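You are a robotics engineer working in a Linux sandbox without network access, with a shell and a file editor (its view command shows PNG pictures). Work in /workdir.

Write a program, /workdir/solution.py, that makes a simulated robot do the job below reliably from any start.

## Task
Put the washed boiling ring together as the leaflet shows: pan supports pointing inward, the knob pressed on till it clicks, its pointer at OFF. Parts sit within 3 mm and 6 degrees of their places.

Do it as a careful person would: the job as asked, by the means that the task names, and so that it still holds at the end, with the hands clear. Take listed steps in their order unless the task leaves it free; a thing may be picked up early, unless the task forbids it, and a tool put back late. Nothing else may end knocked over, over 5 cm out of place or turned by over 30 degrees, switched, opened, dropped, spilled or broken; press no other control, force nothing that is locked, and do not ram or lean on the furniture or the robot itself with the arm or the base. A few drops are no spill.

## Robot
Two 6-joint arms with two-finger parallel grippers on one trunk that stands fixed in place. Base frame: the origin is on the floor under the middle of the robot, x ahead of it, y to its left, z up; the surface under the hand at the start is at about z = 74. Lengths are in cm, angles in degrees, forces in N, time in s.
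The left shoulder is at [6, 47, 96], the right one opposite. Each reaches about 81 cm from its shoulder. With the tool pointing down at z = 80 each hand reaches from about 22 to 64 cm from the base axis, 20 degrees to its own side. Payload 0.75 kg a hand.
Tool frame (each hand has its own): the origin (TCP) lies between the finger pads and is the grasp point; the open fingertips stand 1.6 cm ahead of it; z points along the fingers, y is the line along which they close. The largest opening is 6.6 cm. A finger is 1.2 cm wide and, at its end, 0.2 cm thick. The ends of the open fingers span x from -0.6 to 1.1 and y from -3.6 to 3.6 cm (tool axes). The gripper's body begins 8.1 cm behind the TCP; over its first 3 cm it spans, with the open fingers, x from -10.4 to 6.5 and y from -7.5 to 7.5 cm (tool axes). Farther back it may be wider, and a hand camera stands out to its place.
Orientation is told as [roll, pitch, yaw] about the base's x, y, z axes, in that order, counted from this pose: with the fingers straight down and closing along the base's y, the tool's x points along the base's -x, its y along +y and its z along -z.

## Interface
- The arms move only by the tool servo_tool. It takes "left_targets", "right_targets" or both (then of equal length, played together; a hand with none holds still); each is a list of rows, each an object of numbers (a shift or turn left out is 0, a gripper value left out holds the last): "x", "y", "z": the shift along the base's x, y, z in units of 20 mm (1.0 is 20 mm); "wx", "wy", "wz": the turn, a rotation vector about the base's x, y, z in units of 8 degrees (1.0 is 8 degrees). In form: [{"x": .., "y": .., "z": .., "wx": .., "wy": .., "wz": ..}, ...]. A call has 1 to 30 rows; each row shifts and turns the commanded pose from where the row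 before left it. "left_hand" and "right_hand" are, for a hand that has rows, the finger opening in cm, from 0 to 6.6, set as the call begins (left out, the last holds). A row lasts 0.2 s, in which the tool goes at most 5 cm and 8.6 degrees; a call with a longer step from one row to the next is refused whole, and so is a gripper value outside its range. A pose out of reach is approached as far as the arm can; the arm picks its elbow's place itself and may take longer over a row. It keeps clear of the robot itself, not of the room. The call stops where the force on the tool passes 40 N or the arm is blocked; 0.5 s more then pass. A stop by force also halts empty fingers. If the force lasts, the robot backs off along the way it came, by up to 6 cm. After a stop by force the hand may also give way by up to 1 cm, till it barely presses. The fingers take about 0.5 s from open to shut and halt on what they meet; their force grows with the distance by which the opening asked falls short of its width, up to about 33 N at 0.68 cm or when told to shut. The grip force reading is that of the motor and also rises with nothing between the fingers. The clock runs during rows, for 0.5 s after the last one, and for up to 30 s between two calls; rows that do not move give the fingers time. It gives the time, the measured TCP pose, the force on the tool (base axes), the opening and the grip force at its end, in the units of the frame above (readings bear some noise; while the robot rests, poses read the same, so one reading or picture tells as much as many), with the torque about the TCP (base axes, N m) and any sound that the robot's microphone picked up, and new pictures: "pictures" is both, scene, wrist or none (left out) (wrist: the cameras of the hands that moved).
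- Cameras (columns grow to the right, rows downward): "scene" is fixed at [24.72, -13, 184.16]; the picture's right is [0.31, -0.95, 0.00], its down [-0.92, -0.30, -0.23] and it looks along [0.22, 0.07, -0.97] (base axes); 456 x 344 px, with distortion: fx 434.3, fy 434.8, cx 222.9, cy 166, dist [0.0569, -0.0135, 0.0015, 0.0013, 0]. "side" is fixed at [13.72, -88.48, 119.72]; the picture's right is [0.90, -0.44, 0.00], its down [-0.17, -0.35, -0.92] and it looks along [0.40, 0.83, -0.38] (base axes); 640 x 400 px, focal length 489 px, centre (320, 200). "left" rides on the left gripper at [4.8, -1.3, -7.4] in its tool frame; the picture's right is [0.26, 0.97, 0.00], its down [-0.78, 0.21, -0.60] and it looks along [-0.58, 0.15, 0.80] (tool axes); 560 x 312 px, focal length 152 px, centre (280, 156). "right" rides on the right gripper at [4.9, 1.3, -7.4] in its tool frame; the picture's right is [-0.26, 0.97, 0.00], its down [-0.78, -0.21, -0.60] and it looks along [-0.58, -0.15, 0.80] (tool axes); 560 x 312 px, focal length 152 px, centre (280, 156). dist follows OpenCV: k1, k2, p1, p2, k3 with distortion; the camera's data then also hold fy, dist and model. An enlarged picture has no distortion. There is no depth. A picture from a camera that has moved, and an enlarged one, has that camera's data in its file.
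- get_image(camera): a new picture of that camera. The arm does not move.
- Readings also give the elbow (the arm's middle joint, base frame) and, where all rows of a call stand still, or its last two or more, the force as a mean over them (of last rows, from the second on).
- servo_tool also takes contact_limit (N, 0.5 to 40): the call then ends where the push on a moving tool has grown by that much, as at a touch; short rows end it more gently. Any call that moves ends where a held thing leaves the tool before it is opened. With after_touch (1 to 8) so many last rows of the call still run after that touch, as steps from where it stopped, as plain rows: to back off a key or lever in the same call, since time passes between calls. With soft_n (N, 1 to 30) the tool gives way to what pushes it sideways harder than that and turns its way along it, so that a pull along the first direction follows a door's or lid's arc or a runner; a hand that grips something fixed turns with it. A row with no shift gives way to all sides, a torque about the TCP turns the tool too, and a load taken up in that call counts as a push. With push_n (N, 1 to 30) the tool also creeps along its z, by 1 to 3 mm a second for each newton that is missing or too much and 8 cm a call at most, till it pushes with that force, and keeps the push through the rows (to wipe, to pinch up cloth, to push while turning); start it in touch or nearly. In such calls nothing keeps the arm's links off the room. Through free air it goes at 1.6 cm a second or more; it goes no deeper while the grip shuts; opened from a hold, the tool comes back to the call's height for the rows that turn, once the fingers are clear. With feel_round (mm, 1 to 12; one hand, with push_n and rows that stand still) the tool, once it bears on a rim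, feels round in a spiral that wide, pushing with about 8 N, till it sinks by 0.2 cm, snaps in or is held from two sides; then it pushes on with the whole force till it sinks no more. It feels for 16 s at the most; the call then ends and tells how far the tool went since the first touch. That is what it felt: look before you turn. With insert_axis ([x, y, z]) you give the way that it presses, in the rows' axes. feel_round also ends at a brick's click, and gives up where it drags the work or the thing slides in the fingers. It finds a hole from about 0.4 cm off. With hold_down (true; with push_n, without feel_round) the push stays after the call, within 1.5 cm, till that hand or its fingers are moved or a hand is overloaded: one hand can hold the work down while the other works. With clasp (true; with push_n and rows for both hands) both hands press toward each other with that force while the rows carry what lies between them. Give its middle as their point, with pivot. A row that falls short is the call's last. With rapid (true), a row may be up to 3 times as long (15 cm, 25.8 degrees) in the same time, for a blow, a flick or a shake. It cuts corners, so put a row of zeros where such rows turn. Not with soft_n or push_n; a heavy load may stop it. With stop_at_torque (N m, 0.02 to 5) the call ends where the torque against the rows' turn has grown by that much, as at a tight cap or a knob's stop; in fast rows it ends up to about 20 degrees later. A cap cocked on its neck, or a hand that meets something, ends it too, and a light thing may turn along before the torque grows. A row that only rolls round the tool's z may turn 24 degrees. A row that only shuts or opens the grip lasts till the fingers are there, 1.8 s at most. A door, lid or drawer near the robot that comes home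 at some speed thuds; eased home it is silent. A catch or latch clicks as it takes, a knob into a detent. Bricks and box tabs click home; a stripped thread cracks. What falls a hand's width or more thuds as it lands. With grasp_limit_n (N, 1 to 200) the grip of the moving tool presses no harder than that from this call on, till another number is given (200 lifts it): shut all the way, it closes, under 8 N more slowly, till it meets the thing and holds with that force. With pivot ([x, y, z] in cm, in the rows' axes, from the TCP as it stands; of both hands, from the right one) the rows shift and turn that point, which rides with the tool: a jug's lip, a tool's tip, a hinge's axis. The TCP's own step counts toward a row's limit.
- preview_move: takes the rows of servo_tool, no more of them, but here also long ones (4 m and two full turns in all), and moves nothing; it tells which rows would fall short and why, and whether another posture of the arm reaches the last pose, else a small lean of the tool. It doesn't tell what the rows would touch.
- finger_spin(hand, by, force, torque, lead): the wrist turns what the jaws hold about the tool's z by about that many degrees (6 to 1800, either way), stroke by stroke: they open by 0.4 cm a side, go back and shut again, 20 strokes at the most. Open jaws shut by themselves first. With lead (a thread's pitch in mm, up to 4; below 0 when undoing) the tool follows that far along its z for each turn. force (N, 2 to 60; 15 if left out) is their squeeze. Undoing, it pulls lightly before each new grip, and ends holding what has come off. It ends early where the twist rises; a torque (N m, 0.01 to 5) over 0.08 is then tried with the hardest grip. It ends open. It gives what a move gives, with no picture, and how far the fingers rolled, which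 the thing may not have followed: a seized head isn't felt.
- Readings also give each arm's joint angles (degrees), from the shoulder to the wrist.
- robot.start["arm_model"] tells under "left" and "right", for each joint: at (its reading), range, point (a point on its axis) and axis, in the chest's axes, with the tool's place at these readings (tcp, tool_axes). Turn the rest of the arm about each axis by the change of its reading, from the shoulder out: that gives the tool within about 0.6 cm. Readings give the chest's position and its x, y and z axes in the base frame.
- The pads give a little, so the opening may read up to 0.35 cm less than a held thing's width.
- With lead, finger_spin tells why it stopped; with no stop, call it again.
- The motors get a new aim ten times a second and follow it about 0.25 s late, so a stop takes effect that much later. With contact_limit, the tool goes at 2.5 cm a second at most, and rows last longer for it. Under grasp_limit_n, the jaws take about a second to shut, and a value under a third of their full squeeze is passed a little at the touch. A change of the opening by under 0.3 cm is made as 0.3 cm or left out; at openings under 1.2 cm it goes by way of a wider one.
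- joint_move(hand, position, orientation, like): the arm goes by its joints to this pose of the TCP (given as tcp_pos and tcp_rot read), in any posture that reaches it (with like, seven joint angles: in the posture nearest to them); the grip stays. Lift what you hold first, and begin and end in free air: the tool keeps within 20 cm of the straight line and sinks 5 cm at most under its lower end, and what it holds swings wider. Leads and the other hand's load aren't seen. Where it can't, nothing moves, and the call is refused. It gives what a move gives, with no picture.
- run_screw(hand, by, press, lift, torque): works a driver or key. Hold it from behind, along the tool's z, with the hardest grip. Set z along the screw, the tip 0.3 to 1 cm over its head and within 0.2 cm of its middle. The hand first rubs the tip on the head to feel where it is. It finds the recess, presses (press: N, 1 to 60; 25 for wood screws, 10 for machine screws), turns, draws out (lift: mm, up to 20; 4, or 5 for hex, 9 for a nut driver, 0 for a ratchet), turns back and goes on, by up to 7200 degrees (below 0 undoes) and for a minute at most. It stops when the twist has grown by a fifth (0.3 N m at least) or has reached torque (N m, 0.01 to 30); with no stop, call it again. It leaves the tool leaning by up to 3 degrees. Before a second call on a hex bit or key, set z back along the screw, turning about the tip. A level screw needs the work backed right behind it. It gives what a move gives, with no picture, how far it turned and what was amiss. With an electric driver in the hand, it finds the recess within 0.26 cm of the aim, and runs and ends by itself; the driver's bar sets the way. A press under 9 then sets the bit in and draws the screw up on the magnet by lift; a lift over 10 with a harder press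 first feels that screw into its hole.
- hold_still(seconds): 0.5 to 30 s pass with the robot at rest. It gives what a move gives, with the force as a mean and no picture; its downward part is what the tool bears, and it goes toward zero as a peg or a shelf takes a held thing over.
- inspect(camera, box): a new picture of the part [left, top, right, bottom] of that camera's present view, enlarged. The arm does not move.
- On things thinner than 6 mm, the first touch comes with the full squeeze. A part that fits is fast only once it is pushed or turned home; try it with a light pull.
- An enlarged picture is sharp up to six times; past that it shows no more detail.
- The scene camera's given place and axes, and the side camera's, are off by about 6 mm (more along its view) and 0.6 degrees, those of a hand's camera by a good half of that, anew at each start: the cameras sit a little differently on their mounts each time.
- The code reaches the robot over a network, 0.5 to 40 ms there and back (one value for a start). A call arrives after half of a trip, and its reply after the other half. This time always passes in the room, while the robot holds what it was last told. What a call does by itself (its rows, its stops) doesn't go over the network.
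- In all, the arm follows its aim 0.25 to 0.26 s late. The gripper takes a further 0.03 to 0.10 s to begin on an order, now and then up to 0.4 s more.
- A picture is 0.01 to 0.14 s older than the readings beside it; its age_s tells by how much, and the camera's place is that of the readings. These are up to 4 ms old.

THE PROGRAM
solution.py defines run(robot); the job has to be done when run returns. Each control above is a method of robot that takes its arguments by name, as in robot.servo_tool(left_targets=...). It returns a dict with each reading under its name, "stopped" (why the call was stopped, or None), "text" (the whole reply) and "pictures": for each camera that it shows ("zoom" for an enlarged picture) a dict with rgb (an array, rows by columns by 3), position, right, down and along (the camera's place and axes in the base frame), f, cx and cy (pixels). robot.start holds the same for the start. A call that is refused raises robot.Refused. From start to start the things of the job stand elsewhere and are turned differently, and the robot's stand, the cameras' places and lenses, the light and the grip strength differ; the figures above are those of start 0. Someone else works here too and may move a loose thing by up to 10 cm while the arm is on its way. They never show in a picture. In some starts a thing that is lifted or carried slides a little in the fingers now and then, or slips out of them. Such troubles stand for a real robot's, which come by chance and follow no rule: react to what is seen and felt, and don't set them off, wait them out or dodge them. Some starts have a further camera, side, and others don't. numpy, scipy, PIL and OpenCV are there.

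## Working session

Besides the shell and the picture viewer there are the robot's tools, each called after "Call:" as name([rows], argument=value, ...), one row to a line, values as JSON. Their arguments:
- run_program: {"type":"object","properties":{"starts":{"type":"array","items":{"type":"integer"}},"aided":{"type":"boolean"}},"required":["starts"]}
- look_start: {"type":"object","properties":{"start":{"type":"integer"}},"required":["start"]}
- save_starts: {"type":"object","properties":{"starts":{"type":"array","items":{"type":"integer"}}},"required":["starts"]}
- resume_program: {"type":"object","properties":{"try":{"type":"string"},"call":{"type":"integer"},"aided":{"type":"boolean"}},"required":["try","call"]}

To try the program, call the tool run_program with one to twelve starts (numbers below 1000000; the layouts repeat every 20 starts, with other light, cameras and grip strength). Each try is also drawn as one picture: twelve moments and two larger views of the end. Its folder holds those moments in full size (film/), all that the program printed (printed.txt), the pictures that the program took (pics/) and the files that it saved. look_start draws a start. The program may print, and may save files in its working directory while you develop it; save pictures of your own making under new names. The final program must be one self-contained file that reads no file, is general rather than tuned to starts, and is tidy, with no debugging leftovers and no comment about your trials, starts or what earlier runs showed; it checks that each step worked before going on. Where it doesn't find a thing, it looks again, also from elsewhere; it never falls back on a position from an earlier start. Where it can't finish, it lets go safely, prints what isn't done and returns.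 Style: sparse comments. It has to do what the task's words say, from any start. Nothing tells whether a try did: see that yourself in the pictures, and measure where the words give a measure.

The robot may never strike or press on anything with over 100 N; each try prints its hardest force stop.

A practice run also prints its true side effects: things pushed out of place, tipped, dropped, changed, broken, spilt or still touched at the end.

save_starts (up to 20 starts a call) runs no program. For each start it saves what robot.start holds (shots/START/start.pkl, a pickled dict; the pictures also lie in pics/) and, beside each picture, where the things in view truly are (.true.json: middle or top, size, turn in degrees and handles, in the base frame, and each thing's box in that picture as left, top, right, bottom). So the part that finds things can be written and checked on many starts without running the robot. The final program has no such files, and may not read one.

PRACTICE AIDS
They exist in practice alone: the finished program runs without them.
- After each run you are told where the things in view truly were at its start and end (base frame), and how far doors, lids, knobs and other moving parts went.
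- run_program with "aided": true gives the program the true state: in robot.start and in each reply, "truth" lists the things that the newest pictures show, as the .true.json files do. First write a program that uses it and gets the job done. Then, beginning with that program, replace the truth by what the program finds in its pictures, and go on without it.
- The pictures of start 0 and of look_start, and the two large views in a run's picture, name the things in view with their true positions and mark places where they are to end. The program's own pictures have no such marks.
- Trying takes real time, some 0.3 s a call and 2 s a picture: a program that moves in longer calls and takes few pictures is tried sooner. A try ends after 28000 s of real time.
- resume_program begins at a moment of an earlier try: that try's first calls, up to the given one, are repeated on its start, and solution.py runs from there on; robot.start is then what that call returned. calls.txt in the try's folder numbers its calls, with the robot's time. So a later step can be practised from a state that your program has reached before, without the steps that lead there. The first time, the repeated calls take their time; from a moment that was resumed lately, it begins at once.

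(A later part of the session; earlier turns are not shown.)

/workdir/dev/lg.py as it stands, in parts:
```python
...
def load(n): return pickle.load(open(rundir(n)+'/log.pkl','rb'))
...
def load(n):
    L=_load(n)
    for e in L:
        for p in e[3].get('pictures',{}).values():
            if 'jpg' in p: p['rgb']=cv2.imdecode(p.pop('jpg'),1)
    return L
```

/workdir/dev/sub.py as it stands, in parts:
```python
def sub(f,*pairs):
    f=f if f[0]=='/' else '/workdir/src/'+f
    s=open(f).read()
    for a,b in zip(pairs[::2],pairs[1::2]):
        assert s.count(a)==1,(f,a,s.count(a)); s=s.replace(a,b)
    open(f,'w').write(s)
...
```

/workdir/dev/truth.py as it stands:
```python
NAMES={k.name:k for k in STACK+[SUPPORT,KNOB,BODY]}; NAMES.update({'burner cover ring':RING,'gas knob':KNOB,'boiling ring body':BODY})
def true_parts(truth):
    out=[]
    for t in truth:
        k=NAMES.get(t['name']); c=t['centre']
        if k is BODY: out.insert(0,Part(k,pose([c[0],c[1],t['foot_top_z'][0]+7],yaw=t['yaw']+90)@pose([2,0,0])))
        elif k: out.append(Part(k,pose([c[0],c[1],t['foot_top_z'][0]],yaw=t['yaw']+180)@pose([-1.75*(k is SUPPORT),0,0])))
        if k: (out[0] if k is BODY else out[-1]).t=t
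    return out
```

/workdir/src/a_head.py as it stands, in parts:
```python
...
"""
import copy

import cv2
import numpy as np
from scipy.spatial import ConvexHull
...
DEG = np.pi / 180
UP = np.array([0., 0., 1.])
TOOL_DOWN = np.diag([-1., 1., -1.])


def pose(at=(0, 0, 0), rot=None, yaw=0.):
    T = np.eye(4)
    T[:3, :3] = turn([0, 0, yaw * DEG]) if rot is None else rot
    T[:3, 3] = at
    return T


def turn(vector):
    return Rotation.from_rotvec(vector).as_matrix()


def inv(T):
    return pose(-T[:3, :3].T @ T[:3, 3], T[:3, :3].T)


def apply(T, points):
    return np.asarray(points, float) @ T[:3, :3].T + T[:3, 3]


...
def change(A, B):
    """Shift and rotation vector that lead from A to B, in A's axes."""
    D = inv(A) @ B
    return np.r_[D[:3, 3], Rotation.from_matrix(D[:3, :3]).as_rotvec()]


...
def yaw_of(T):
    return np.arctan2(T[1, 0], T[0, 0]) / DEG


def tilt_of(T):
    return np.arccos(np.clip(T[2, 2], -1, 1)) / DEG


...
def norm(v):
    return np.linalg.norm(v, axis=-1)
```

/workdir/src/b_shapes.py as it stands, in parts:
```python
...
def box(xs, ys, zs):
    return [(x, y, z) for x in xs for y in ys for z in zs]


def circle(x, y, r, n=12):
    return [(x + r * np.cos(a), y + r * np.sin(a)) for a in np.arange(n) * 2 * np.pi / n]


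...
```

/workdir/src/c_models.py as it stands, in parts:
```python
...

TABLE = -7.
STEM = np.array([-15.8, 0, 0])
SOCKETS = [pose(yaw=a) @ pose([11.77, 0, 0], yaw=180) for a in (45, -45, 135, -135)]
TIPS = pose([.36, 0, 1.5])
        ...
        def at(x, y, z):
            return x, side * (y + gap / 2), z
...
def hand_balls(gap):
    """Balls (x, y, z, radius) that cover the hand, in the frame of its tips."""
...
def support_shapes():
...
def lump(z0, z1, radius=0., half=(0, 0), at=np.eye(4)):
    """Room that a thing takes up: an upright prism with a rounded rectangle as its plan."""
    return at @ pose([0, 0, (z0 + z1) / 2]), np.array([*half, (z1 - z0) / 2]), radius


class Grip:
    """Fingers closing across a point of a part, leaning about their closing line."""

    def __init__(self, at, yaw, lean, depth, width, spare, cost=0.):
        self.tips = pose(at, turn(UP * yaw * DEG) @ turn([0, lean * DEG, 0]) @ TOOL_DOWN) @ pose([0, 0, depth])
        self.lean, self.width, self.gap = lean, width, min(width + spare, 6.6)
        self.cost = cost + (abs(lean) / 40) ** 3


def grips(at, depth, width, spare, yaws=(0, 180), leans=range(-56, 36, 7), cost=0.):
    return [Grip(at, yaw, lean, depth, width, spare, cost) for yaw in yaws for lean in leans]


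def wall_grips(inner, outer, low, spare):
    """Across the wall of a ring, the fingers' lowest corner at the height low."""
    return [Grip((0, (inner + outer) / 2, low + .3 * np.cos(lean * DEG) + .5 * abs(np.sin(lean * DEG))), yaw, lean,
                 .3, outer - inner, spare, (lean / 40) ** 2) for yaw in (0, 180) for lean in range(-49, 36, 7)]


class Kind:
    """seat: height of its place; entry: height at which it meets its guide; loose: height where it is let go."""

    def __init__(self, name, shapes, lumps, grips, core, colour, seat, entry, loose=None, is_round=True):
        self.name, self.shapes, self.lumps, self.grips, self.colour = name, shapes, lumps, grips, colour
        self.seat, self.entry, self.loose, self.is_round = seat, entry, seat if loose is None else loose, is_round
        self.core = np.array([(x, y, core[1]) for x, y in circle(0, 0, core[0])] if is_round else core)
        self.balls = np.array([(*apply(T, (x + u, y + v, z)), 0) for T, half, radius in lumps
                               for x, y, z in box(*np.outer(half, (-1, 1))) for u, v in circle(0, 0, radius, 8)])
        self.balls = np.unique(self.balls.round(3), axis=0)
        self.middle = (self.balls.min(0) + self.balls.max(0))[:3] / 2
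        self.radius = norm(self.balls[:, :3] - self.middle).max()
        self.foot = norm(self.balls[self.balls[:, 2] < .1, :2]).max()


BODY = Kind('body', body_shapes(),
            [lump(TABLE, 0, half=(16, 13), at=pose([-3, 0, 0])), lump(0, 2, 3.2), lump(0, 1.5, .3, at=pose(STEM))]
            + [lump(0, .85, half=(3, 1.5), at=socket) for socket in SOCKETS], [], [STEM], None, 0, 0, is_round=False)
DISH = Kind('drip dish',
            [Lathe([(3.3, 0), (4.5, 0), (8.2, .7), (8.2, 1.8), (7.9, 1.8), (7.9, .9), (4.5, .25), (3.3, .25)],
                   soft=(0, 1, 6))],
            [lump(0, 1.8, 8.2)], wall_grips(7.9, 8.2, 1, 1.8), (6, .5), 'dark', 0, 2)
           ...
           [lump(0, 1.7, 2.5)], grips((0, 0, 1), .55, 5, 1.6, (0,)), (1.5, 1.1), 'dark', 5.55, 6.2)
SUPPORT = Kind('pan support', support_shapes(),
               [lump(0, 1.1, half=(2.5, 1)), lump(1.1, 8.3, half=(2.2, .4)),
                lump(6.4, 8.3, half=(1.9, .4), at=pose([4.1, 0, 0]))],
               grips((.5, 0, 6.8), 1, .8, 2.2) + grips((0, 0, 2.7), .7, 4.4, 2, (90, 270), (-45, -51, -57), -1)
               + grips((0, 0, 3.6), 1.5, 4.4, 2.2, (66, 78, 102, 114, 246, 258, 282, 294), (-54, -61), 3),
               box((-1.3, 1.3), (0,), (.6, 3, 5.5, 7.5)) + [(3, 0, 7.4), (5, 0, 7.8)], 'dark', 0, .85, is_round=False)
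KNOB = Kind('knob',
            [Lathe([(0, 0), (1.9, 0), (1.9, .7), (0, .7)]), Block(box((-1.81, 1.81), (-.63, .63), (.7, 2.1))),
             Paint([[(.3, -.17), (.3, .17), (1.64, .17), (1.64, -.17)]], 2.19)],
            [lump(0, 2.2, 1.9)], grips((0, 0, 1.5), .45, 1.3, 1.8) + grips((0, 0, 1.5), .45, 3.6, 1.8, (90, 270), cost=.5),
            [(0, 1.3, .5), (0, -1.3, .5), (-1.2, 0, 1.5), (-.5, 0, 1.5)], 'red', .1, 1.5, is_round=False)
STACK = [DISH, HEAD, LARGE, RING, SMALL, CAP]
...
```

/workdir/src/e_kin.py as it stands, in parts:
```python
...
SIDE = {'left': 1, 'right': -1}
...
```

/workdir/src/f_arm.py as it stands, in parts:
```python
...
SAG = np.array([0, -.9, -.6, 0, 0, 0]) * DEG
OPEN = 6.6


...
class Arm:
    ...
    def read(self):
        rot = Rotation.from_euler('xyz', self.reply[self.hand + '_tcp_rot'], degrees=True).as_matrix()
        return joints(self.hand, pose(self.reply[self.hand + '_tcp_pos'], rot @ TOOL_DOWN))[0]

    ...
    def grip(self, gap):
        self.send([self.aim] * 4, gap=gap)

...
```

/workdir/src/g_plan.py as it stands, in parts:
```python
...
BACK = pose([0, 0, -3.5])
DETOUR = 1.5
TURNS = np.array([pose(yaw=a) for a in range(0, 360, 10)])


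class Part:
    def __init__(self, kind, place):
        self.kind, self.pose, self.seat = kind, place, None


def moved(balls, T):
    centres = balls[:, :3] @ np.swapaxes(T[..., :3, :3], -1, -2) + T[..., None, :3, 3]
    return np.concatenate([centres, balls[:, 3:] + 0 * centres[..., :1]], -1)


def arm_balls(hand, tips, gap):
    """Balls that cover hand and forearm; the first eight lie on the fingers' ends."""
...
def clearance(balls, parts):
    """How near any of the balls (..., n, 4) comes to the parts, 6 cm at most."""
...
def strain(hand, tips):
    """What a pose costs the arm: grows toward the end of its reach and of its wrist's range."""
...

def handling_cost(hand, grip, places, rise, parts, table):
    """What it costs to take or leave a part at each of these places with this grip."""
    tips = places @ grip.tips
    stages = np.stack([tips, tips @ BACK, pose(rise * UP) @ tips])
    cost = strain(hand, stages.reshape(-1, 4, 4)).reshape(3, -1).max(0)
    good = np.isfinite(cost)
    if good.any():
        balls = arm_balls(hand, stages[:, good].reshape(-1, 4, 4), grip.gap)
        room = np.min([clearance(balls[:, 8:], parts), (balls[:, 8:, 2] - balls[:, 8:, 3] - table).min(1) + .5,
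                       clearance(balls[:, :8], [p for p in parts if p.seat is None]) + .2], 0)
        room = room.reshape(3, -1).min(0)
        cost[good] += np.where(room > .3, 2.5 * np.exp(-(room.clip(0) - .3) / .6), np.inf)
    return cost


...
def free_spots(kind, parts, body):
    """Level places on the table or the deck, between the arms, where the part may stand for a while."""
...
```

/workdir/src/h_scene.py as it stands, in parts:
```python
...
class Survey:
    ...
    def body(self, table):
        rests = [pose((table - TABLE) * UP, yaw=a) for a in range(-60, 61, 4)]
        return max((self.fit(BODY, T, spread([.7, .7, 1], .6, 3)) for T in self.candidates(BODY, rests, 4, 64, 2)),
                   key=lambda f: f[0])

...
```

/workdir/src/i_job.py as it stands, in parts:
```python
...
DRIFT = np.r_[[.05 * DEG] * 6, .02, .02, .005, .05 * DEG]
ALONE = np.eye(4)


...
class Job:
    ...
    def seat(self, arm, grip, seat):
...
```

View /workdir/v/a.png

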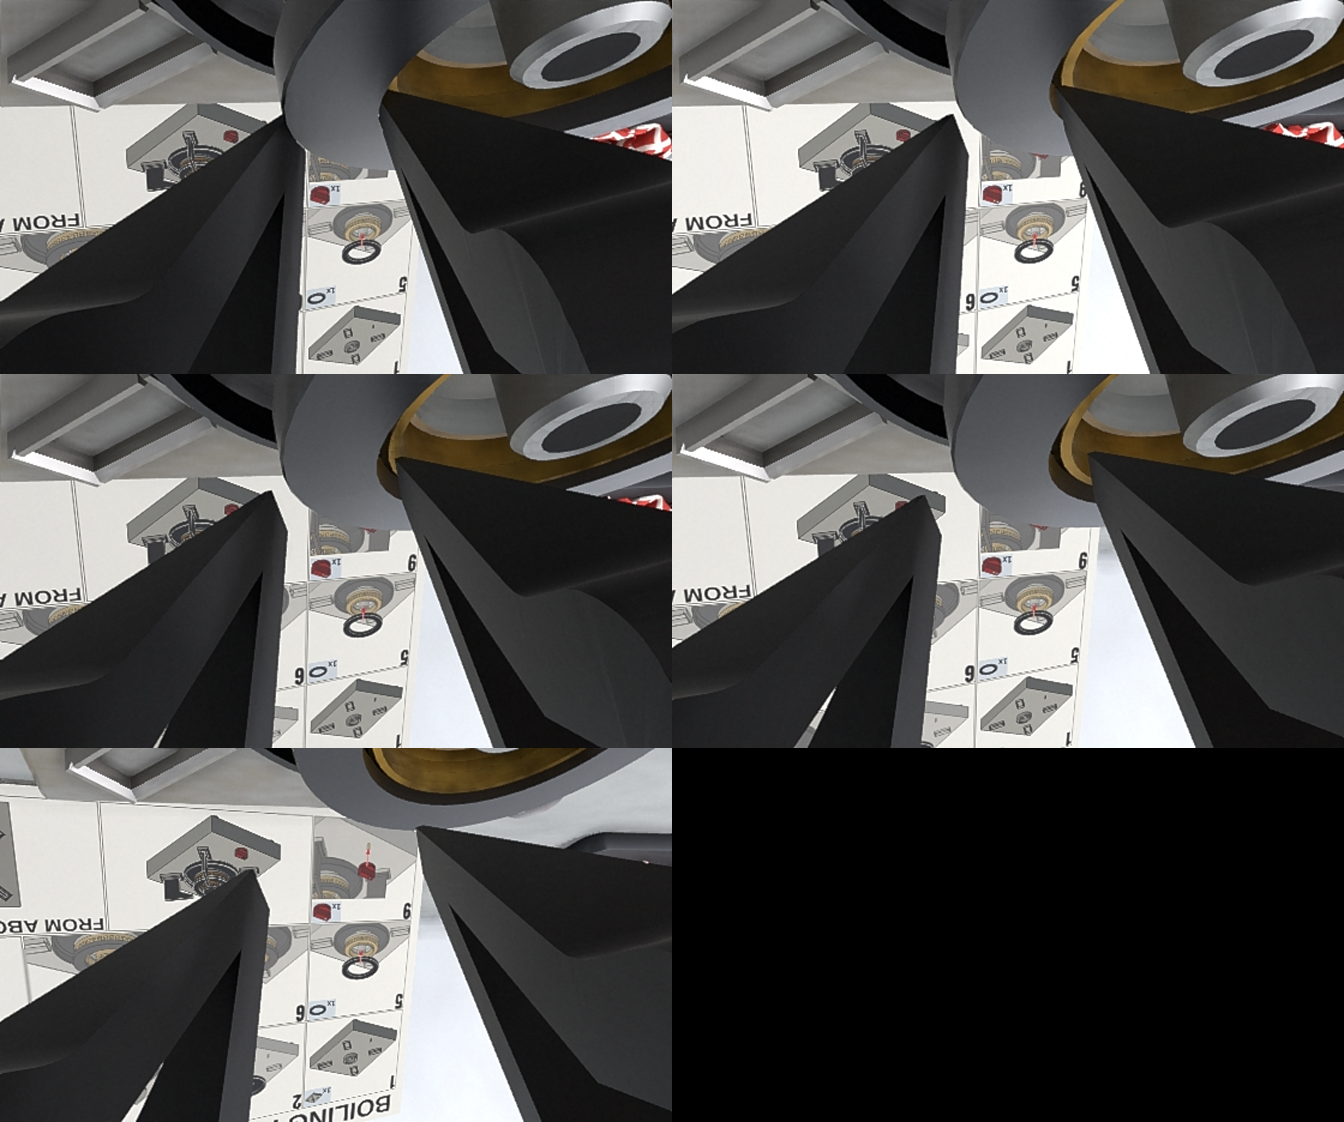

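```bash
cd /workdir; cp -r src /workdir/dev/src_v1; cat dev/sub.py; cat > /tmp/e.py <<'E'
exec(open('/workdir/dev/sub.py').read())
f='/workdir/src/c_models.py'
s=open(f).read()
a=s.index('class Grip:'); b=s.index("BODY = Kind(")
s=s[:a]+'''class Grip:
    """Where the fingertips are on a part, how wide it is there, and how far they open for it."""

    def __init__(self, tips, width, gap, cost=0.):
        self.tips, self.width, self.gap, self.cost = tips, width, gap, cost


def grips(at, depth, width, spare, yaws=(0, 180), leans=range(-56, 36, 7), cost=0.):
    """Fingers closing across a point of a part, leaning about their closing line."""
    return [Grip(pose(at, turn(UP * yaw * DEG) @ turn([0, lean * DEG, 0]) @ TOOL_DOWN) @ pose([0, 0, depth]),
                 width, min(width + spare, OPEN), cost) for yaw in yaws for lean in leans]


def wall_grips(inner, outer, low, spare):
    """Across the wall of a ring, the fingers' lowest corner at the height low."""
    return [grip for lean in range(-49, 36, 7) for grip in
            grips((0, (inner + outer) / 2, low + .3 * np.cos(lean * DEG) + .5 * abs(np.sin(lean * DEG))), .3,
                  outer - inner, spare, leans=[lean], cost=(lean / 40) ** 2)]


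class Kind:
    """seat: height of its place; entry: height at which it meets its guide; loose: height where it is let go;
    core: points that show its colour; ups: its directions that may point up when it rests on a level top."""

    def __init__(self, name, shapes, lumps, grips, core, colour, seat, entry, loose=None, is_round=True, ups=()):
        self.name, self.shapes, self.lumps, self.grips, self.colour = name, shapes, lumps, grips, colour
        self.seat, self.entry, self.loose, self.is_round = seat, entry, seat if loose is None else loose, is_round
        self.core = np.array([(x, y, core[1]) for x, y in circle(0, 0, core[0])] if is_round else core)
        points = [apply(T, (x + u, y + v, z)) for T, half, radius in lumps
                  for x, y, z in box(*np.outer(half, (-1, 0, 1))) for u, v in circle(0, 0, radius, 12)]
        self.points = np.unique(np.round(points, 3), axis=0)
        self.balls = np.pad(self.points, ((0, 0), (0, 1)))
        self.middle = (self.points.min(0) + self.points.max(0)) / 2
        self.radius = norm(self.points - self.middle).max()
        self.rests = [self.resting(pose(rot=Rotation.align_vectors([UP], [up])[0].as_matrix())) for up in (UP, *ups)]

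    def resting(self, T):
        """The pose, shifted so that the part stands on the plane z = 0 with its middle over the origin."""
        return pose(-np.r_[apply(T, self.middle)[:2], apply(T, self.points)[:, 2].min()]) @ T


'''+s[b:]
a=s.index("SUPPORT = Kind("); b=s.index("KNOB = Kind(")
s=s[:a]+'''SUPPORT = Kind('pan support', support_shapes(),
               [lump(0, 1.1, half=(2.5, 1)), lump(1.1, 8.3, half=(2.2, .4)),
                lump(6.4, 8.3, half=(1.9, .4), at=pose([4.1, 0, 0]))],
               grips((.5, 0, 6.8), 1, .8, 2.2, leans=range(-77, 36, 7))
               + grips((0, 0, 2.7), .7, 4.4, 2, (90, 270), (-45, -51, -57), -1)
               + grips((0, 0, 4.3), .25, 4.4, 2, (90, 270), (-135, -120, -95, -72, -65, -58, 40, 47, 65, 90, 115), .3),
               box((-1.3, 1.3), (0,), (.6, 3, 5.5, 7.5)) + [(3, 0, 7.4), (5, 0, 7.8)], 'dark', 0, .85, is_round=False,
               ups=[(0, 12, -1), (0, -12, -1)])
'''+s[b:]
s=s.replace("TABLE = -7.\n","TABLE = -7.\nOPEN = 6.6\n")
open(f,'w').write(s)
sub('/workdir/src/f_arm.py',"OPEN = 6.6\n","")
sub('/workdir/src/a_head.py',"import copy\n","import copy\nfrom collections import namedtuple\nfrom functools import cached_property\n")

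f='/workdir/src/g_plan.py'
s=open(f).read()
a=s.index('def handling_cost')
s=s[:a]+'''def free_spots(part, others, body, area):
    """Level places on the deck, or on the table within the area, where the part may rest for a while."""
    kind, rng = part.kind, np.random.RandomState(0)
    rests = kind.rests[:1] if tilt_of(part.pose) < 45 else kind.rests
    count = 400 if kind.is_round else 5000
    spots = np.array([pose([x, y, body[2, 3]], yaw=a) @ rests[i % len(rests)]
                      for i, (x, y, a) in enumerate(rng.uniform([28, -33, 0], [60, 33, 360], (count, 3)))])
    on_deck = (abs(moved(kind.balls, inv(body) @ spots)[..., :2] + [3, 0]) < [15, 12]).all((1, 2))
    spots[~on_deck, 2, 3] += TABLE
    balls = moved(kind.balls, spots)
    inside = (balls[..., :2] @ area[:, :2].T + area[:, 2]).max((1, 2)) < -1
    room = np.minimum(clearance(balls + [0, 0, 1.6, 0], others),
                      clearance(balls, [p for p in others if p.kind is not BODY]))
    return spots[(on_deck | inside) & (room > 1.4)]


class Planner:
    """Works out by which hands, grips and stops on the way a part gets to one of the seats."""

    def __init__(self, part, seats, parts, body, area):
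        self.part, self.kind, self.seats, self.body, self.area = part, part.kind, np.array(seats), body, area
        self.others = [p for p in parts if p is not part]
        self.holds = [(hand, grip) for hand in SIDE for grip in part.kind.grips]
        self.turns = TURNS if part.kind.is_round else TURNS[:1]
        self.extra = np.array([grip.cost + sum(h == hand and norm(change(g.tips, grip.tips)[3:]) < 20 * DEG
                                               for h, g in part.failed) for hand, grip in self.holds])

    def handling(self, hand, grip, places, bottom, seating):
        """What it costs to take or leave the part at each of these places with this hand and grip."""
        tips, table = places @ grip.tips, self.body[2, 3] + TABLE
        rise = self.kind.entry - self.kind.seat + 1.5 if seating else 3
        balls = hand_balls(grip.gap)
        low = tips[:, 2, 3:] + tips[:, 2, :3] @ balls[:, :3].T - balls[:, 3]
        good = np.flatnonzero((low[:, :8].min(1) > bottom) & (low[:, 8:].min(1) > table - .2) & (tips[:, 2, 2] < 0))
        cost = np.full(len(places), np.inf)
        if len(good):
            stages = np.stack([tips[good], tips[good] @ BACK, pose(rise * UP) @ tips[good]])
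            cost[good] = (strain(hand, stages.reshape(-1, 4, 4)).reshape(3, -1).max(0)
                          + (np.arccos(-tips[good, 2, 2].clip(-1)) / (50 * DEG)) ** 3)
            stages, good = stages[:, np.isfinite(cost[good])], good[np.isfinite(cost[good])]
        if len(good):
            balls = arm_balls(hand, stages.reshape(-1, 4, 4), grip.gap)
            ends, rest = balls[:, :8], balls[:, 8:]
            room = np.min([clearance(rest, self.others + [STAND]), (rest @ [0, 0, 1, -1]).min(1) - table + .5,
                           clearance(ends, [p for p in self.others if p.seat is None]) + .2], 0).reshape(3, -1).min(0)
            cost[good] += np.where(room > .3, 2.5 * np.exp(-(room.clip(0) - .3) / .6), np.inf)
            if not seating:
                cost[good] += 4 * (clearance(ends, self.others).reshape(3, -1).min(0) < .1)
        return cost

    def costs(self, holds, places, seating=False):
        """By hold, place and turn of the part about its own axis."""
        turned = (places[:, None] @ self.turns).reshape(-1, 4, 4)
        bottom = moved(self.kind.balls, turned)[..., 2].min(1)
        cost = [self.handling(*hold, turned, bottom, seating) for hold in holds]
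        return np.reshape(cost, (len(holds), len(places), len(self.turns)))

    @cached_property
    def relays(self):
        """Spots for a stop on the way, what each hold costs there, and what it costs to go on from each."""
        spots = free_spots(self.part, self.others, self.body, self.area)[:30 if self.kind.is_round else 1500]
        stays = self.costs(self.holds, spots)
        stay = stays.min(2)
        onward = direct = self.costs(self.holds, self.seats, True).min((1, 2))
        for _ in range(2):
            worth = (stay + (self.extra + onward)[:, None]).min(0) + DETOUR
            onward = np.minimum(direct, (stay + worth).min(1, initial=np.inf))
        return spots, stays, worth

    def move(self, relay, hold=None):
        """The best next move: with any hand and grip, or on with the hold that the part is in."""
        holds = [hold] if hold else self.holds
        takes = np.zeros((1, 1)) if hold else self.costs(holds, self.part.pose[None])[:, 0] + self.extra[:, None]
        places, puts = self.seats, self.costs(holds, self.seats, True)
        if relay:
            spots, stays, worth = self.relays
            stays = self.costs(holds, spots) if hold else stays
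            places, puts = np.vstack([places, spots]), np.hstack([puts, stays + worth[:, None]])
        total = takes.min(1)[:, None, None] + puts
        i, j, k = np.unravel_index(total.argmin(), total.shape)
        return Move(total.min(), self, *holds[i], self.part.pose @ self.turns[takes[i].argmin()],
                    places[j] @ self.turns[k], j < len(self.seats))
'''
s=s.replace('''class Part:
    def __init__(self, kind, place):
        self.kind, self.pose, self.seat = kind, place, None
''','''Move = namedtuple('Move', 'cost planner hand grip start end final')


class Part:
    """seat: its pose on the body once it is put on; failed: hands and grips with which moving it went wrong."""

    def __init__(self, kind, place):
        self.kind, self.pose, self.seat, self.failed = kind, place, None, []


STAND = Part(Kind('stand', [], [lump(70, 82.3, half=(17.5, 70))], [], [], None, 0, 0, is_round=False), np.eye(4))
''').replace("range(0, 360, 10)])\n\n\nMove","range(0, 360, 10)])\nMove")
open(f,'w').write(s)
E
python /tmp/e.py; cat > dev/pl.py <<'E'
from eng import *
import json,time,sys
exec(open('truth.py').read())
def lean(g): return round(np.arccos(-g.tips[2,2])/DEG*(1 if g.tips[2,0]<0 else -1))
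def hull(parts): return ConvexHull(np.vstack([apply(p.pose,p.kind.points)[:,:2] for p in parts])).equations
def finish(kind,parts,B,socks,area,line):
    for it in range(4):
        seats=socks if kind is SUPPORT else [B@pose(STEM,yaw=90)] if kind is KNOB else [B@pose(kind.loose*UP)]
        pl=[Planner(p,seats,parts,B,area) for p in parts if p.kind is kind and p.seat is None]
        m=min((p.move(False) for p in pl),key=lambda m:m.cost)
        if m.cost>DETOUR+.5: m=min((p.move(True) for p in pl),key=lambda m:m.cost)
        p=m.planner.part
        if not np.isfinite(m.cost): line.append(f'{kind.name[-5:]}:FAIL {p.pose[:2,3].round()} {yaw_of(p.pose):.0f}'); p.seat=1; return
        line.append(f"{kind.name.split()[0][:3]+kind.name.split()[-1][:1]}:{m.hand[0]}{lean(m.grip)}{'e' if m.grip.width==4.4 else ''}({m.cost:.1f})"+('' if m.final else '>')); p.pose=m.end
        if m.final:
            p.seat=1; socks[:]=[S for S in socks if norm(S[:3,3]-m.end[:3,3])>1]; return
    line.append('LOOP')
def start(s):
    parts=true_parts(json.load(open(f'/workdir/shots/{s}/pics/000_scene.true.json'))['things']); parts[0].seat=np.eye(4); return parts,parts[0].pose
if __name__=='__main__':
  for s in map(int,sys.argv[1:]):
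    parts,B=start(s); area=hull(parts)
    line=[]; t0=time.time(); socks=[B@S for S in SOCKETS]
    for kind in STACK+[SUPPORT]*4+[KNOB]: finish(kind,parts,B,socks,area,line)
    print(s,B[:2,3].round(),round(B[2,3],1),round(yaw_of(B)),' '.join(line),round(time.time()-t0),flush=True)
E
cd dev; export OMP_NUM_THREADS=1 OPENBLAS_NUM_THREADS=1; timeout 500 python pl.py 0 1 12 & timeout 500 python pl.py 2 3 5; wait
```

```text
def sub(f,*pairs):
    f=f if f[0]=='/' else '/workdir/src/'+f
    s=open(f).read()
    for a,b in zip(pairs[::2],pairs[1::2]):
        assert s.count(a)==1,(f,a,s.count(a)); s=s.replace(a,b)
    open(f,'w').write(s)
def between(f,a,b,new):
    f=f if f[0]=='/' else '/workdir/src/'+f
    s=open(f).read(); i=s.index(a); j=s.index(b,i) if b else len(s)
    open(f,'w').write(s[:i]+new+s[j:])
0 [47. -9.] 81.0 1 drid:l-28(1.3) burh:l35(1.3) larc:r-14(1.7) covr:r7(0.5) smac:l35(2.3) burc:l35(1.8) pans:r7(0.2) pans:r-7(0.8) pans:r21(1.0) pport:FAIL [ 68. -41.] 96 knok:r14(0.3) 13
2 [52.  1.] 81.0 -3 drid:l-7(0.4) burh:l28(0.5) larc:r-28(2.5) covr:r28(1.9) smac:l28(1.2) burc:l28(0.8) pans:r14(0.2) pans:r45e(1.8) pans:r-40e(1.9) pans:r0(3.6)> pans:l45e(1.7) knok:r-14(0.6) 15
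3 [52.  2.] 81.0 2 drid:l7(0.4) burh:l28(0.5) larc:r28(2.8) covr:r28(2.1) smac:l28(1.2) burc:l28(0.8) pans:r14(0.2) pans:r45e(1.7) pans:r-40e(2.1) pans:r0(3.9)> pans:l45e(1.9) knok:r-14(0.5) 36
1 [49. 11.] 81.0 1 drid:l0(0.1) burh:l7(0.1) larc:l28(2.6) covr:r42(4.5) smac:l7(0.4) burc:l28(0.7) pans:r21(0.3) pans:r45e(2.1) pans:r21(2.1)> pans:l7(0.2) pans:r45e(4.0)> pans:l28(1.1) knok:r21(0.8) 49
5 [52.  1.] 81.0 -1 drid:l14(0.5) burh:l28(0.6) larc:r-21(2.6) covr:r21(2.1) smac:l28(1.2) burc:l28(0.9) pans:r7(0.2) pans:r45e(1.8) pans:r0(2.3)> pans:l21(0.2) pans:r0(3.7)> pans:l45e(1.8) knok:r21(0.4) 38
12 [48. 22.] 81.0 0 drid:l0(0.1) burh:l0(0.0) larc:l-7(1.5) covr:r42(5.8)> covr:l7(0.5) smac:l0(0.4) burc:l21(0.4) pans:r42(1.7) pans:l28(2.4) pans:l35(1.4) pport:FAIL [70. -9.] 96 knok:r28(2.3)> knok:l0(0.2) 39
```

```bash
cd /workdir/dev; sed -i 's/(1 if g.tips\[2,0\]<0 else -1)/(1 if g.tips[2,0]>0 else -1)/' pl.py; cat > t9.py <<'E'
from pl import *
for s in (0,12):
    parts,B=start(s); area=hull(parts)
    for p in parts:
        if p.kind in STACK: p.pose=B@pose(p.kind.seat*UP); p.seat=1
    su=sorted([p for p in parts if p.kind is SUPPORT],key=lambda p:p.pose[0,3])
    for k in range(4):
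        socks=[B@S for S in SOCKETS]; seat=socks.pop(k)
        for p,S in zip(su,socks): p.pose=S; p.seat=1
        P=Planner(su[3],[seat],parts,B,area)
        sh=lambda c:{h[0]+str(lean(g))+'e'*(g.width>1):round(float(x),1) for (h,g),x in zip(P.holds,c) if np.isfinite(x)}
        if k==0: print(s,'takes',sh(P.costs(P.holds,su[3].pose[None]).min((1,2))),len(P.relays[0]))
        print('  put',seat[:2,3].round(),sh(P.costs(P.holds,seat[None],True).min((1,2))))
E
python t9.py
```

```text
0 takes {} 1500
  put [55. -1.] {'l-45e': 1.7, 'r-42': 1.2, 'r-35': 0.5, 'r-28': 0.9}
  put [ 55. -17.] {'r7': 0.7, 'r14': 0.5, 'r21': 0.4, 'r28': 0.7, 'r-42': 1.3, 'r-35': 0.7, 'r-28': 0.5, 'r-21': 0.4, 'r-14': 0.5, 'r-7': 0.8, 'r-45e': 2.1, 'r-51e': 3.3, 'r40e': 1.2, 'r47e': 1.9}
  put [38. -1.] {'l-49': 1.9, 'l-42': 0.9, 'l-35': 0.4, 'l-28': 0.2, 'l-21': 0.1, 'l-14': 0.1, 'l-7': 0.3, 'l7': 1.4, 'l14': 1.0, 'l21': 0.8, 'l28': 0.7, 'l35': 0.7, 'l-45e': 1.7, 'l-51e': 2.1, 'l-57e': 2.8, 'l40e': 0.9, 'l47e': 1.3, 'l65e': 3.0, 'l-72e': 4.2, 'l-65e': 3.0, 'l-58e': 2.2, 'r-14': 0.4, 'r-7': 0.4, 'r0': 0.5, 'r7': 0.8, 'r14': 0.4, 'r21': 0.4, 'r28': 0.7, 'r-42': 1.4, 'r-35': 0.7, 'r-28': 0.5, 'r-21': 0.4, 'r40e': 1.6}
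  put [ 39. -18.] {'l-45e': 2.3, 'l-51e': 2.2, 'l-57e': 3.1, 'l47e': 1.6, 'l-65e': 3.9, 'l-58e': 2.1, 'r-35': 1.1, 'r-28': 0.3, 'r-21': 0.1, 'r-14': 0.0, 'r-7': 0.0, 'r0': 0.0, 'r7': 0.0, 'r14': 0.0, 'r21': 0.2, 'r28': 1.1, 'r35': 1.8, 'r-45e': 1.6, 'r-51e': 2.0, 'r-57e': 3.0, 'r-72e': 3.5, 'r-65e': 3.3, 'r-58e': 2.0, 'r40e': 0.7, 'r47e': 1.1, 'r65e': 2.5}
12 takes {} 959
  put [57. 30.] {'l-21': 0.2, 'l-14': 0.1, 'l-7': 0.1, 'l0': 0.1, 'l7': 0.2, 'l14': 0.5, 'l21': 0.2, 'l28': 0.6, 'l-42': 1.3, 'l-35': 0.5, 'l-28': 0.3, 'l-45e': 1.7, 'l-51e': 2.5, 'l40e': 0.9, 'l47e': 1.4}
  put [57. 13.] {'l14': 1.3, 'l21': 0.9, 'l28': 1.1, 'l-42': 1.3, 'l-35': 0.5, 'l-28': 0.2, 'l-21': 0.1, 'l-14': 0.3}
  put [40. 30.] {'l-42': 2.9, 'l-35': 1.7, 'l-28': 1.3, 'l-21': 1.1, 'l-14': 0.9, 'l-7': 0.7, 'l0': 0.6, 'l7': 0.5, 'l14': 0.4, 'l21': 0.4, 'l28': 0.5, 'l35': 0.8, 'l-45e': 1.6, 'l-51e': 2.0, 'l-57e': 2.7, 'l-65e': 2.8, 'l-58e': 2.1, 'l40e': 0.7, 'l47e': 1.1, 'l65e': 2.6, 'l-72e': 3.8}
  put [40. 13.] {'l-77': 4.1, 'l-70': 3.0, 'l-63': 2.2, 'l-56': 1.6, 'l-49': 1.1, 'l-42': 1.3, 'l-35': 0.6, 'l-28': 0.3, 'l-21': 0.2, 'l-14': 0.1, 'l-7': 0.1, 'l0': 0.1, 'l7': 0.1, 'l14': 0.1, 'l21': 0.1, 'l28': 0.2, 'l35': 0.4, 'r-63': 3.1, 'r-56': 1.8, 'r-49': 1.1, 'r-42': 0.8, 'r35': 1.6}
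```

```bash
cd /workdir; cat > /tmp/e.py <<'E'
exec(open('/workdir/dev/sub.py').read())
sub('g_plan.py','''    def move(self, relay, hold=None):
        """The best next move: with any hand and grip, or on with the hold that the part is in."""
        holds = [hold] if hold else self.holds
        takes = np.zeros((1, 1)) if hold else self.costs(holds, self.part.pose[None])[:, 0] + self.extra[:, None]
        places, puts = self.seats, self.costs(holds, self.seats, True)
        if relay:
            spots, stays, worth = self.relays
            stays = self.costs(holds, spots) if hold else stays
            places, puts = np.vstack([places, spots]), np.hstack([puts, stays + worth[:, None]])
        total = takes.min(1)[:, None, None] + puts
        i, j, k = np.unravel_index(total.argmin(), total.shape)
        return Move(total.min(), self, *holds[i], self.part.pose @ self.turns[takes[i].argmin()],
                    places[j] @ self.turns[k], j < len(self.seats))
''','''    @cached_property
    def takes(self):
        """For each hold: what it costs to take the part, and the turn of the part that the hand aims at."""
        found, bottom = [], apply(self.part.pose, self.kind.points)[:, 2].min()
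        for (hand, grip), extra in zip(self.holds, self.extra):
            cost, turns = self.handling(hand, grip, self.part.pose @ self.turns, bottom, False), self.turns
            if np.isinf(cost.min()) and self.kind is SUPPORT and grip.width < 1 and tilt_of(self.part.pose) < 10:
                cost = self.handling(hand, grip.wider(), self.part.pose @ SLANTS, bottom, False) + SLANT_COST
                turns = SLANTS
            found.append((cost.min() + extra, turns[cost.argmin()]))
        return found

    def move(self, relay, hold=None):
        """The best next move: with any hand and grip, or on with the hold that the part is in."""
        holds, takes = ([hold], [(0, ALONE)]) if hold else (self.holds, self.takes)
        places, puts = self.seats, self.costs(holds, self.seats, True)
        if relay:
            spots, stays, worth = self.relays
            stays = self.costs(holds, spots) if hold else stays
            places, puts = np.vstack([places, spots]), np.hstack([puts, stays + worth[:, None]])
        total = np.array([cost for cost, _ in takes])[:, None, None] + puts
        i, j, k = np.unravel_index(total.argmin(), total.shape)
        return Move(total.min(), self, *holds[i], takes[i][1], places[j] @ self.turns[k], j < len(self.seats))
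''','''Move = namedtuple('Move', 'cost planner hand grip start end final')
''','''Move = namedtuple('Move', 'cost planner hand grip turn end final')

# A support that is out of reach square on is pinched askew; the closing fingers turn it straight.
SKEWS = np.array(box((-20, -10, 0, 10, 20), (0,), (-30, -15, 0, 15, 30)))
SLANTS = np.array([pose([.5, 0, 6.8], turn(skew * DEG)) @ pose([-.5, 0, -6.8]) for skew in SKEWS])
SLANT_COST = 2.5 + norm(SKEWS / [10, 1, 15]) ** 2 / 3
''')
sub('c_models.py','''        self.tips, self.width, self.gap, self.cost = tips, width, gap, cost
''','''        self.tips, self.width, self.gap, self.cost = tips, width, gap, cost

    def wider(self):
        return Grip(self.tips, self.width, min(self.gap + 1.6, OPEN), self.cost)
''')
sub('a_head.py','''TOOL_DOWN = np.diag([-1., 1., -1.])
''','''TOOL_DOWN = np.diag([-1., 1., -1.])
ALONE = np.eye(4)
''')
sub('i_job.py','ALONE = np.eye(4)\n','')
sub('/workdir/dev/pl.py','''+('' if m.final else '>'))''','''+(str(np.round(change(ALONE,m.turn)[3::2]/DEG).astype(int)) if kind is SUPPORT and norm(m.turn-ALONE).max()>0 else '')+('' if m.final else '>'))''')
E
python /tmp/e.py; cd dev; export OMP_NUM_THREADS=1 OPENBLAS_NUM_THREADS=1; timeout 560 python pl.py 0 12 4 6 7 8 9 10 > /tmp/p1 & timeout 560 python pl.py 11 13 14 15 16 17 18 19 > /tmp/p2; wait; cat /tmp/p1 /tmp/p2
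```

```text
0 [47. -9.] 81.0 1 drid:l28(1.3) burh:l-35(1.3) larc:r14(1.7) covr:r-7(0.5) smac:l-35(2.3) burc:l-35(1.8) pans:r-7(0.2) pans:r7(0.8) pans:r-21(1.0) pans:r-35(4.7)[-10  15] knok:r-14(0.3) 14
12 [48. 22.] 81.0 0 drid:l0(0.1) burh:l0(0.0) larc:l7(1.5) covr:r-42(5.8)> covr:l-7(0.5) smac:l0(0.4) burc:l-21(0.4) pans:r-42(1.7) pans:l-28(2.4) pans:l-35(1.4) pport:FAIL [70. -9.] 96 knok:r-28(2.3)> knok:l0(0.2) 41
4 [49.  3.] 81.0 -2 drid:l0(0.2) burh:l-21(0.3) larc:r21(2.3) covr:r-21(1.5) smac:l-21(0.9) burc:l-21(0.5) pans:r-7(0.2) pans:r-7(1.9)> pans:l-14(0.1) pans:r-7(3.8)> pans:r-45e(2.0) pans:r0(3.9)> pans:l-45e(1.9) knok:r-14(0.2) 80
6 [50.  2.] 81.0 3 drid:l0(0.2) burh:l-21(0.3) larc:r21(2.4) covr:r-28(1.8) smac:l-21(0.9) burc:l-28(0.8) pans:r-14(0.2) pans:r-45e(1.7) pans:r-21(2.1)> pans:l-7(0.2) pans:r0(4.3)> pans:l-45e(2.3) knok:r-14(0.2) 41
7 [48. 12.] 81.0 0 drid:l0(0.1) burh:l-7(0.1) larc:l-14(4.4) covr:r-42(5.0) smac:l-7(0.4) burc:l-21(0.4) pans:r-21(0.3) pans:l-28(1.0) pans:r-45e(1.8) pans:r-7(2.1)> pans:l-14(0.2) knok:r-21(3.2)> knok:r-21(0.8) 29
8 [46.  1.] 81.0 4 drid:l0(0.1) burh:l-21(0.2) larc:r14(1.9) covr:r-14(1.0) smac:l-35(1.9) burc:l-21(0.4) pans:r-7(0.2) pans:r-14(2.1)> pans:l-7(0.2) pans:r-7(3.7)> pans:r-45e(2.0) pport:FAIL [ 63. -33.] 105 knok:r-7(0.3) 56
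9 [51. 11.] 81.0 -4 drid:l0(0.1) burh:l-14(0.1) larc:l-21(2.1) covr:r-14(5.1)> covr:l-28(2.8) smac:l-14(0.5) burc:l-21(0.4) pans:r-21(0.5) pans:r-7(2.2)> pans:l-21(0.4) pans:r-45e(1.8) pans:r-7(3.3)> pans:l-28(1.5) knok:r-28(1.3) 35
10 [49.  6.] 81.0 2 drid:l0(0.1) burh:l-14(0.1) larc:r-28(3.3) covr:r-28(2.7) smac:l-14(0.5) burc:l-14(0.3) pans:r-14(0.2) pans:r-14(2.0)> pans:l-7(0.3) pans:r-7(3.4)> pans:r-45e(1.7) pans:r-21(4.4)> pans:l40e(2.2) knok:r-14(0.3) 61
11 [48. 11.] 81.0 -4 drid:l0(0.1) burh:l-7(0.0) larc:l-21(2.3) covr:r-14(3.6)> covr:l-21(1.3) smac:l-14(0.6) burc:l-14(0.3) pans:r-21(0.3) pans:r-7(2.1)> pans:l-14(0.3) pans:r-7(2.7)> pans:l-21(1.0) pans:r-49(5.6)> pans:l-35(1.1) knok:r-21(1.0) 52
13 [51.  2.] 81.0 -3 drid:l-7(0.3) burh:l-21(0.4) larc:r28(2.5) covr:r-28(1.8) smac:l-21(1.0) burc:l-35(1.3) pans:r-14(0.2) pans:r-14(2.0)> pans:l-14(0.2) pans:r-7(3.6)> pans:r-45e(1.9) pans:r0(3.9)> pans:l-45e(1.8) knok:r-14(0.3) 61
14 [47.  1.] 81.0 -3 drid:l0(0.2) burh:l-21(0.2) larc:r-21(2.1) covr:r-14(1.1) smac:l-21(0.7) burc:l-21(0.5) pans:r-7(0.2) pans:r-14(2.1)> pans:l-14(0.2) pans:r7(4.2)> pans:l-45e(2.0) pport:FAIL [ 66. -20.] 77 knok:r0(0.9) 81
15 [53. -8.] 81.0 0 drid:r-28(1.4) burh:l-49(2.5) larc:r14(1.7) covr:r-14(0.8) smac:l-21(2.5)> smac:r-21(0.7) burc:l-21(2.5)> burc:r-21(0.5) pans:r-7(0.2) pans:r-45e(1.7) pans:r-7(2.2)> pans:l-21(0.3) pans:r0(4.1)> pans:l-45e(2.0) knok:r14(0.3) 39
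16 [53. 12.] 81.0 3 drid:l0(0.1) burh:l-14(0.1) larc:l-21(2.2) covr:r-28(5.6)> covr:l-21(2.0) smac:l-14(0.5) burc:l-35(1.9) pans:r-28(0.6) pans:r-7(2.1)> pans:l-21(0.3) pans:r-7(4.0)> pans:l-42(2.2) pans:r-45e(5.1)> pans:l-45e(2.4) knok:r-28(3.5)> knok:l-7(0.2) 65
17 [50.  2.] 81.0 -1 drid:l0(0.2) burh:l-21(0.3) larc:r21(2.4) covr:r-28(1.8) smac:l-21(0.9) burc:l-28(0.8) pans:r-14(0.2) pans:r-21(2.3)> pans:l-7(0.2) pans:r-7(3.6)> pans:r-45e(1.9) pans:r-14(4.3)> pans:l-45e(1.9) knok:r-14(0.3) 59
18 [48. 16.] 81.0 0 drid:l0(0.1) burh:l-7(0.0) larc:l7(2.0) covr:r-28(5.0)> covr:l-7(1.3) smac:l-14(0.6) burc:l-7(0.2) pans:r-28(0.5) pans:l-28(0.8) pans:r-7(1.9)> pans:l-14(0.1) pans:r-42(8.4)[-10 -30]> pans:l0(0.5) knok:r-21(2.1)> knok:l14(0.3) 32
19 [49. -9.] 81.0 -2 drid:l28(1.5) burh:l-42(1.6) larc:r-7(1.7) covr:r-7(0.5) smac:l-28(2.4)> smac:r-14(0.5) burc:l-42(2.4) pans:r-7(0.2) pans:r-14(2.2)> pans:l-14(0.2) pans:r-35(1.6) pans:r40e(2.2) knok:r7(0.9) 35
```

```bash
cd /workdir/dev; cat > t9.py <<'E'
from pl import *
for s in map(int,sys.argv[1:]):
    parts,B=start(s); area=hull(parts)
    for p in parts:
        if p.kind in STACK: p.pose=B@pose(p.kind.seat*UP); p.seat=1
    su=sorted([p for p in parts if p.kind is SUPPORT],key=lambda p:p.pose[0,3])
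    for k in range(4):
        socks=[B@S for S in SOCKETS]; seat=socks.pop(k)
        for p,S in zip(su,socks): p.pose=S; p.seat=1
        P=Planner(su[3],[seat],parts,B,area)
        sh=lambda c:' '.join(f"{h[0]}{lean(g)}{'e'*(g.width>1)}:{x:.1f}" for (h,g),x in sorted(zip(P.holds,c),key=lambda a:a[1])[:7] if np.isfinite(x))
        if k==0: print(s,su[3].pose[:2,3],round(yaw_of(su[3].pose)),'takes',sh([c for c,_ in P.takes]))
        if k<2: print('  put',seat[:2,3].round(),sh(P.costs(P.holds,seat[None],True).min((1,2))))
E
python t9.py $(seq 0 19)
```

```text
0 [ 67.78 -41.24] 96 takes r-21:3.7 r-14:3.7 r-28:3.8 r-7:3.8 r0:3.8 r-21:4.0 r-28:4.0
  put [55. -1.] r-35:0.5 r-28:0.9 r-42:1.2 l-45e:1.7
  put [ 55. -17.] r-21:0.4 r21:0.4 r-28:0.5 r14:0.5 r-14:0.5 r-35:0.7 r7:0.7
1 [ 66.   -14.24] 110 takes r-45e:0.5 r40e:1.4 r-42:5.9 r-28:6.0 r-21:6.1 r-35:6.1 r-49:6.2
  put [58. 19.] l-28:0.6 l21:0.7 l-21:0.7 l-35:0.8 l28:0.9 l14:1.0 l-14:1.0
  put [58.  2.] l-35:0.6 l-42:1.2 r-45e:1.7 r-51e:2.5
2 [ 63.13 -32.57] 64 takes r-45e:-0.0 r-21:0.2 r-14:0.2 r-28:0.3 r-51e:0.4 r-35:0.4 r-7:0.6
  put [61.  9.] l40e:1.0 l47e:1.5 l-45e:1.6 l-51e:2.4 l-58e:3.1 l-57e:3.8
  put [60. -7.] r-45e:1.8 r40e:1.9 r47e:1.9
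3 [ 69.68 -29.65] 124 takes r-45e:0.1 r-51e:0.8 r40e:1.1 r47e:1.6 r-35:4.2 r-28:4.3 r-42:4.4
  put [60. 11.] l40e:1.1 l47e:1.8 l-45e:1.8
  put [61. -6.] r40e:1.2 r47e:1.5 r-45e:1.6 r-51e:2.5
4 [ 54.13 -34.35] 91 takes r-14:0.2 r-7:0.2 r-21:0.2 r0:0.2 r-28:0.3 r7:0.3 r-35:0.5
  put [58. 11.] l40e:1.1 l47e:1.8 l-45e:1.9 l-51e:2.9
  put [57. -6.] r-45e:2.0 r47e:2.3
5 [ 65.71 -26.76] 63 takes r-45e:-0.1 r-51e:0.3 r-28:0.4 r-35:0.5 r-42:0.7 r-21:0.9 r-57e:0.9
  put [60.  9.] l40e:1.1 l47e:1.6 l-45e:1.7 l-51e:2.6
  put [60. -7.] r40e:1.3 r-45e:1.7 r47e:1.8
6 [ 66.38 -25.2 ] 76 takes r-45e:-0.1 r-51e:0.4 r40e:1.0 r-57e:1.1 r-42:1.3 r-35:1.4 r47e:1.4
  put [58. 11.] l40e:1.3 l-45e:2.1
  put [59. -6.] r40e:1.1 r47e:1.6 r-45e:1.6 r-51e:2.7
7 [ 62.04 -22.75] 88 takes r-45e:0.1 r-28:0.7 r-35:0.7 r-51e:0.8 r-21:0.9 r-42:0.9 r40e:1.1
  put [57. 20.] l-21:0.4 l21:0.4 l-28:0.4 l14:0.5 l-14:0.5 l-35:0.6 l28:0.7
  put [57.  3.] l-35:0.5 l-28:0.7 l-42:1.2 r-45e:1.7 r-51e:2.6
8 [ 62.95 -33.29] 105 takes r-7:1.1 r0:1.1 r7:1.3 r14:1.5 r-14:1.6 r-7:1.7 r0:1.9
  put [54. 10.] 
  put [55. -6.] r40e:1.1 r-45e:1.9 r47e:2.0
9 [ 64.96 -21.53] 82 takes r-45e:-0.1 r-51e:0.4 r40e:1.0 r-57e:1.2 r47e:1.4 r-42:1.6 r-49:1.8
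  put [60. 19.] l40e:0.9 l-35:1.0 l-28:1.0 l28:1.3 l47e:1.4 l-42:1.5 l-45e:1.6
  put [59.  2.] l-35:0.8 l-42:1.2 r-45e:1.8 r-51e:2.4
10 [ 56.65 -27.53] 61 takes r-45e:0.0 r-14:0.1 r-7:0.1 r-21:0.1 r0:0.2 r-28:0.3 r-35:0.5
  put [57. 15.] l40e:1.2 l47e:2.2 l-45e:2.3
  put [58. -2.] l-42:1.4 r-45e:1.6 r47e:1.8 r40e:2.0
11 [ 64.69 -12.67] 73 takes r-49:1.8 r-56:2.1 r-63:2.8 r-42:3.7 r-35:3.8 r-70:3.9 r-28:4.0
  put [57. 19.] l-28:0.4 l-21:0.4 l21:0.5 l-35:0.6 l14:0.6 l-14:0.7 l28:0.7
  put [56.  2.] l-35:0.5 l-28:0.8 l-42:1.2 r-45e:1.6
12 [70.38 -8.64] 96 takes 
  put [57. 30.] l-7:0.1 l-14:0.1 l0:0.1 l-21:0.2 l14:0.2 l7:0.2 l0:0.2
  put [57. 13.] l-21:0.1 l-28:0.2 l-14:0.3 l-35:0.5 l21:0.9 l28:1.1 l14:1.3
13 [ 56.19 -34.44] 83 takes r-14:0.1 r-7:0.2 r-21:0.2 r0:0.2 r-28:0.3 r7:0.3 r-35:0.5
  put [60. 10.] l40e:1.0 l47e:1.5 l-45e:1.7 l-51e:2.5
  put [59. -6.] r-45e:1.8 r47e:2.1
14 [ 66.41 -19.81] 77 takes r-45e:1.7 r40e:2.4 r-28:3.7 r-35:3.7 r-42:3.7 r-49:4.0 r-21:4.1
  put [56.  9.] l40e:1.1 l47e:2.0 l-45e:2.0
  put [55. -7.] 
15 [ 67.71 -37.76] 63 takes r-45e:-0.1 r-51e:0.4 r-35:0.6 r-28:0.6 r-42:0.8 r40e:1.0 r-21:1.1
  put [62.  0.] l-45e:2.0 l-51e:2.2 l47e:2.4
  put [ 62. -16.] r40e:1.0 r47e:1.5 r-45e:1.7 r-51e:2.4
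16 [ 70.77 -22.03] 99 takes r-45e:0.2 r-51e:1.1 r40e:1.3 r47e:1.9 r-28:6.2 r-35:6.2 r-49:6.4
  put [61. 21.] l40e:1.0 l47e:1.5 l-45e:1.8 l-42:2.1 l-51e:2.5
  put [62.  4.] l-42:1.3 r-58e:2.9
17 [ 60.69 -32.91] 103 takes r-14:0.3 r-7:0.3 r-21:0.4 r0:0.4 r-28:0.5 r7:0.5 r14:0.8
  put [58. 11.] l40e:1.1 l47e:1.8 l-45e:1.8 l-51e:2.9
  put [58. -6.] r40e:1.7 r-45e:1.8 r47e:2.0
18 [65.   -6.45] 90 takes r-42:5.7 r-49:5.9 r-56:6.0 r-35:6.5 r-63:6.7 r35:7.4 r-70:8.0
  put [56. 24.] l-14:0.1 l-7:0.1 l14:0.2 l-21:0.2 l7:0.2 l21:0.2 l0:0.2
  put [56.  7.] l-28:0.2 l-21:0.4 l-35:0.5 l-42:1.3 r-51e:2.3
19 [ 69.41 -37.06] 63 takes r-45e:-0.1 r-51e:0.3 r40e:1.0 r-57e:1.0 r-42:1.1 r-35:1.1 r-49:1.4
  put [58. -1.] r-35:0.9 r-42:1.2 l-45e:1.6 l47e:2.4
  put [ 57. -17.] r-28:1.0 r-35:1.1 r21:1.1 r-21:1.1 r40e:1.2 r28:1.2 r-42:1.7
```

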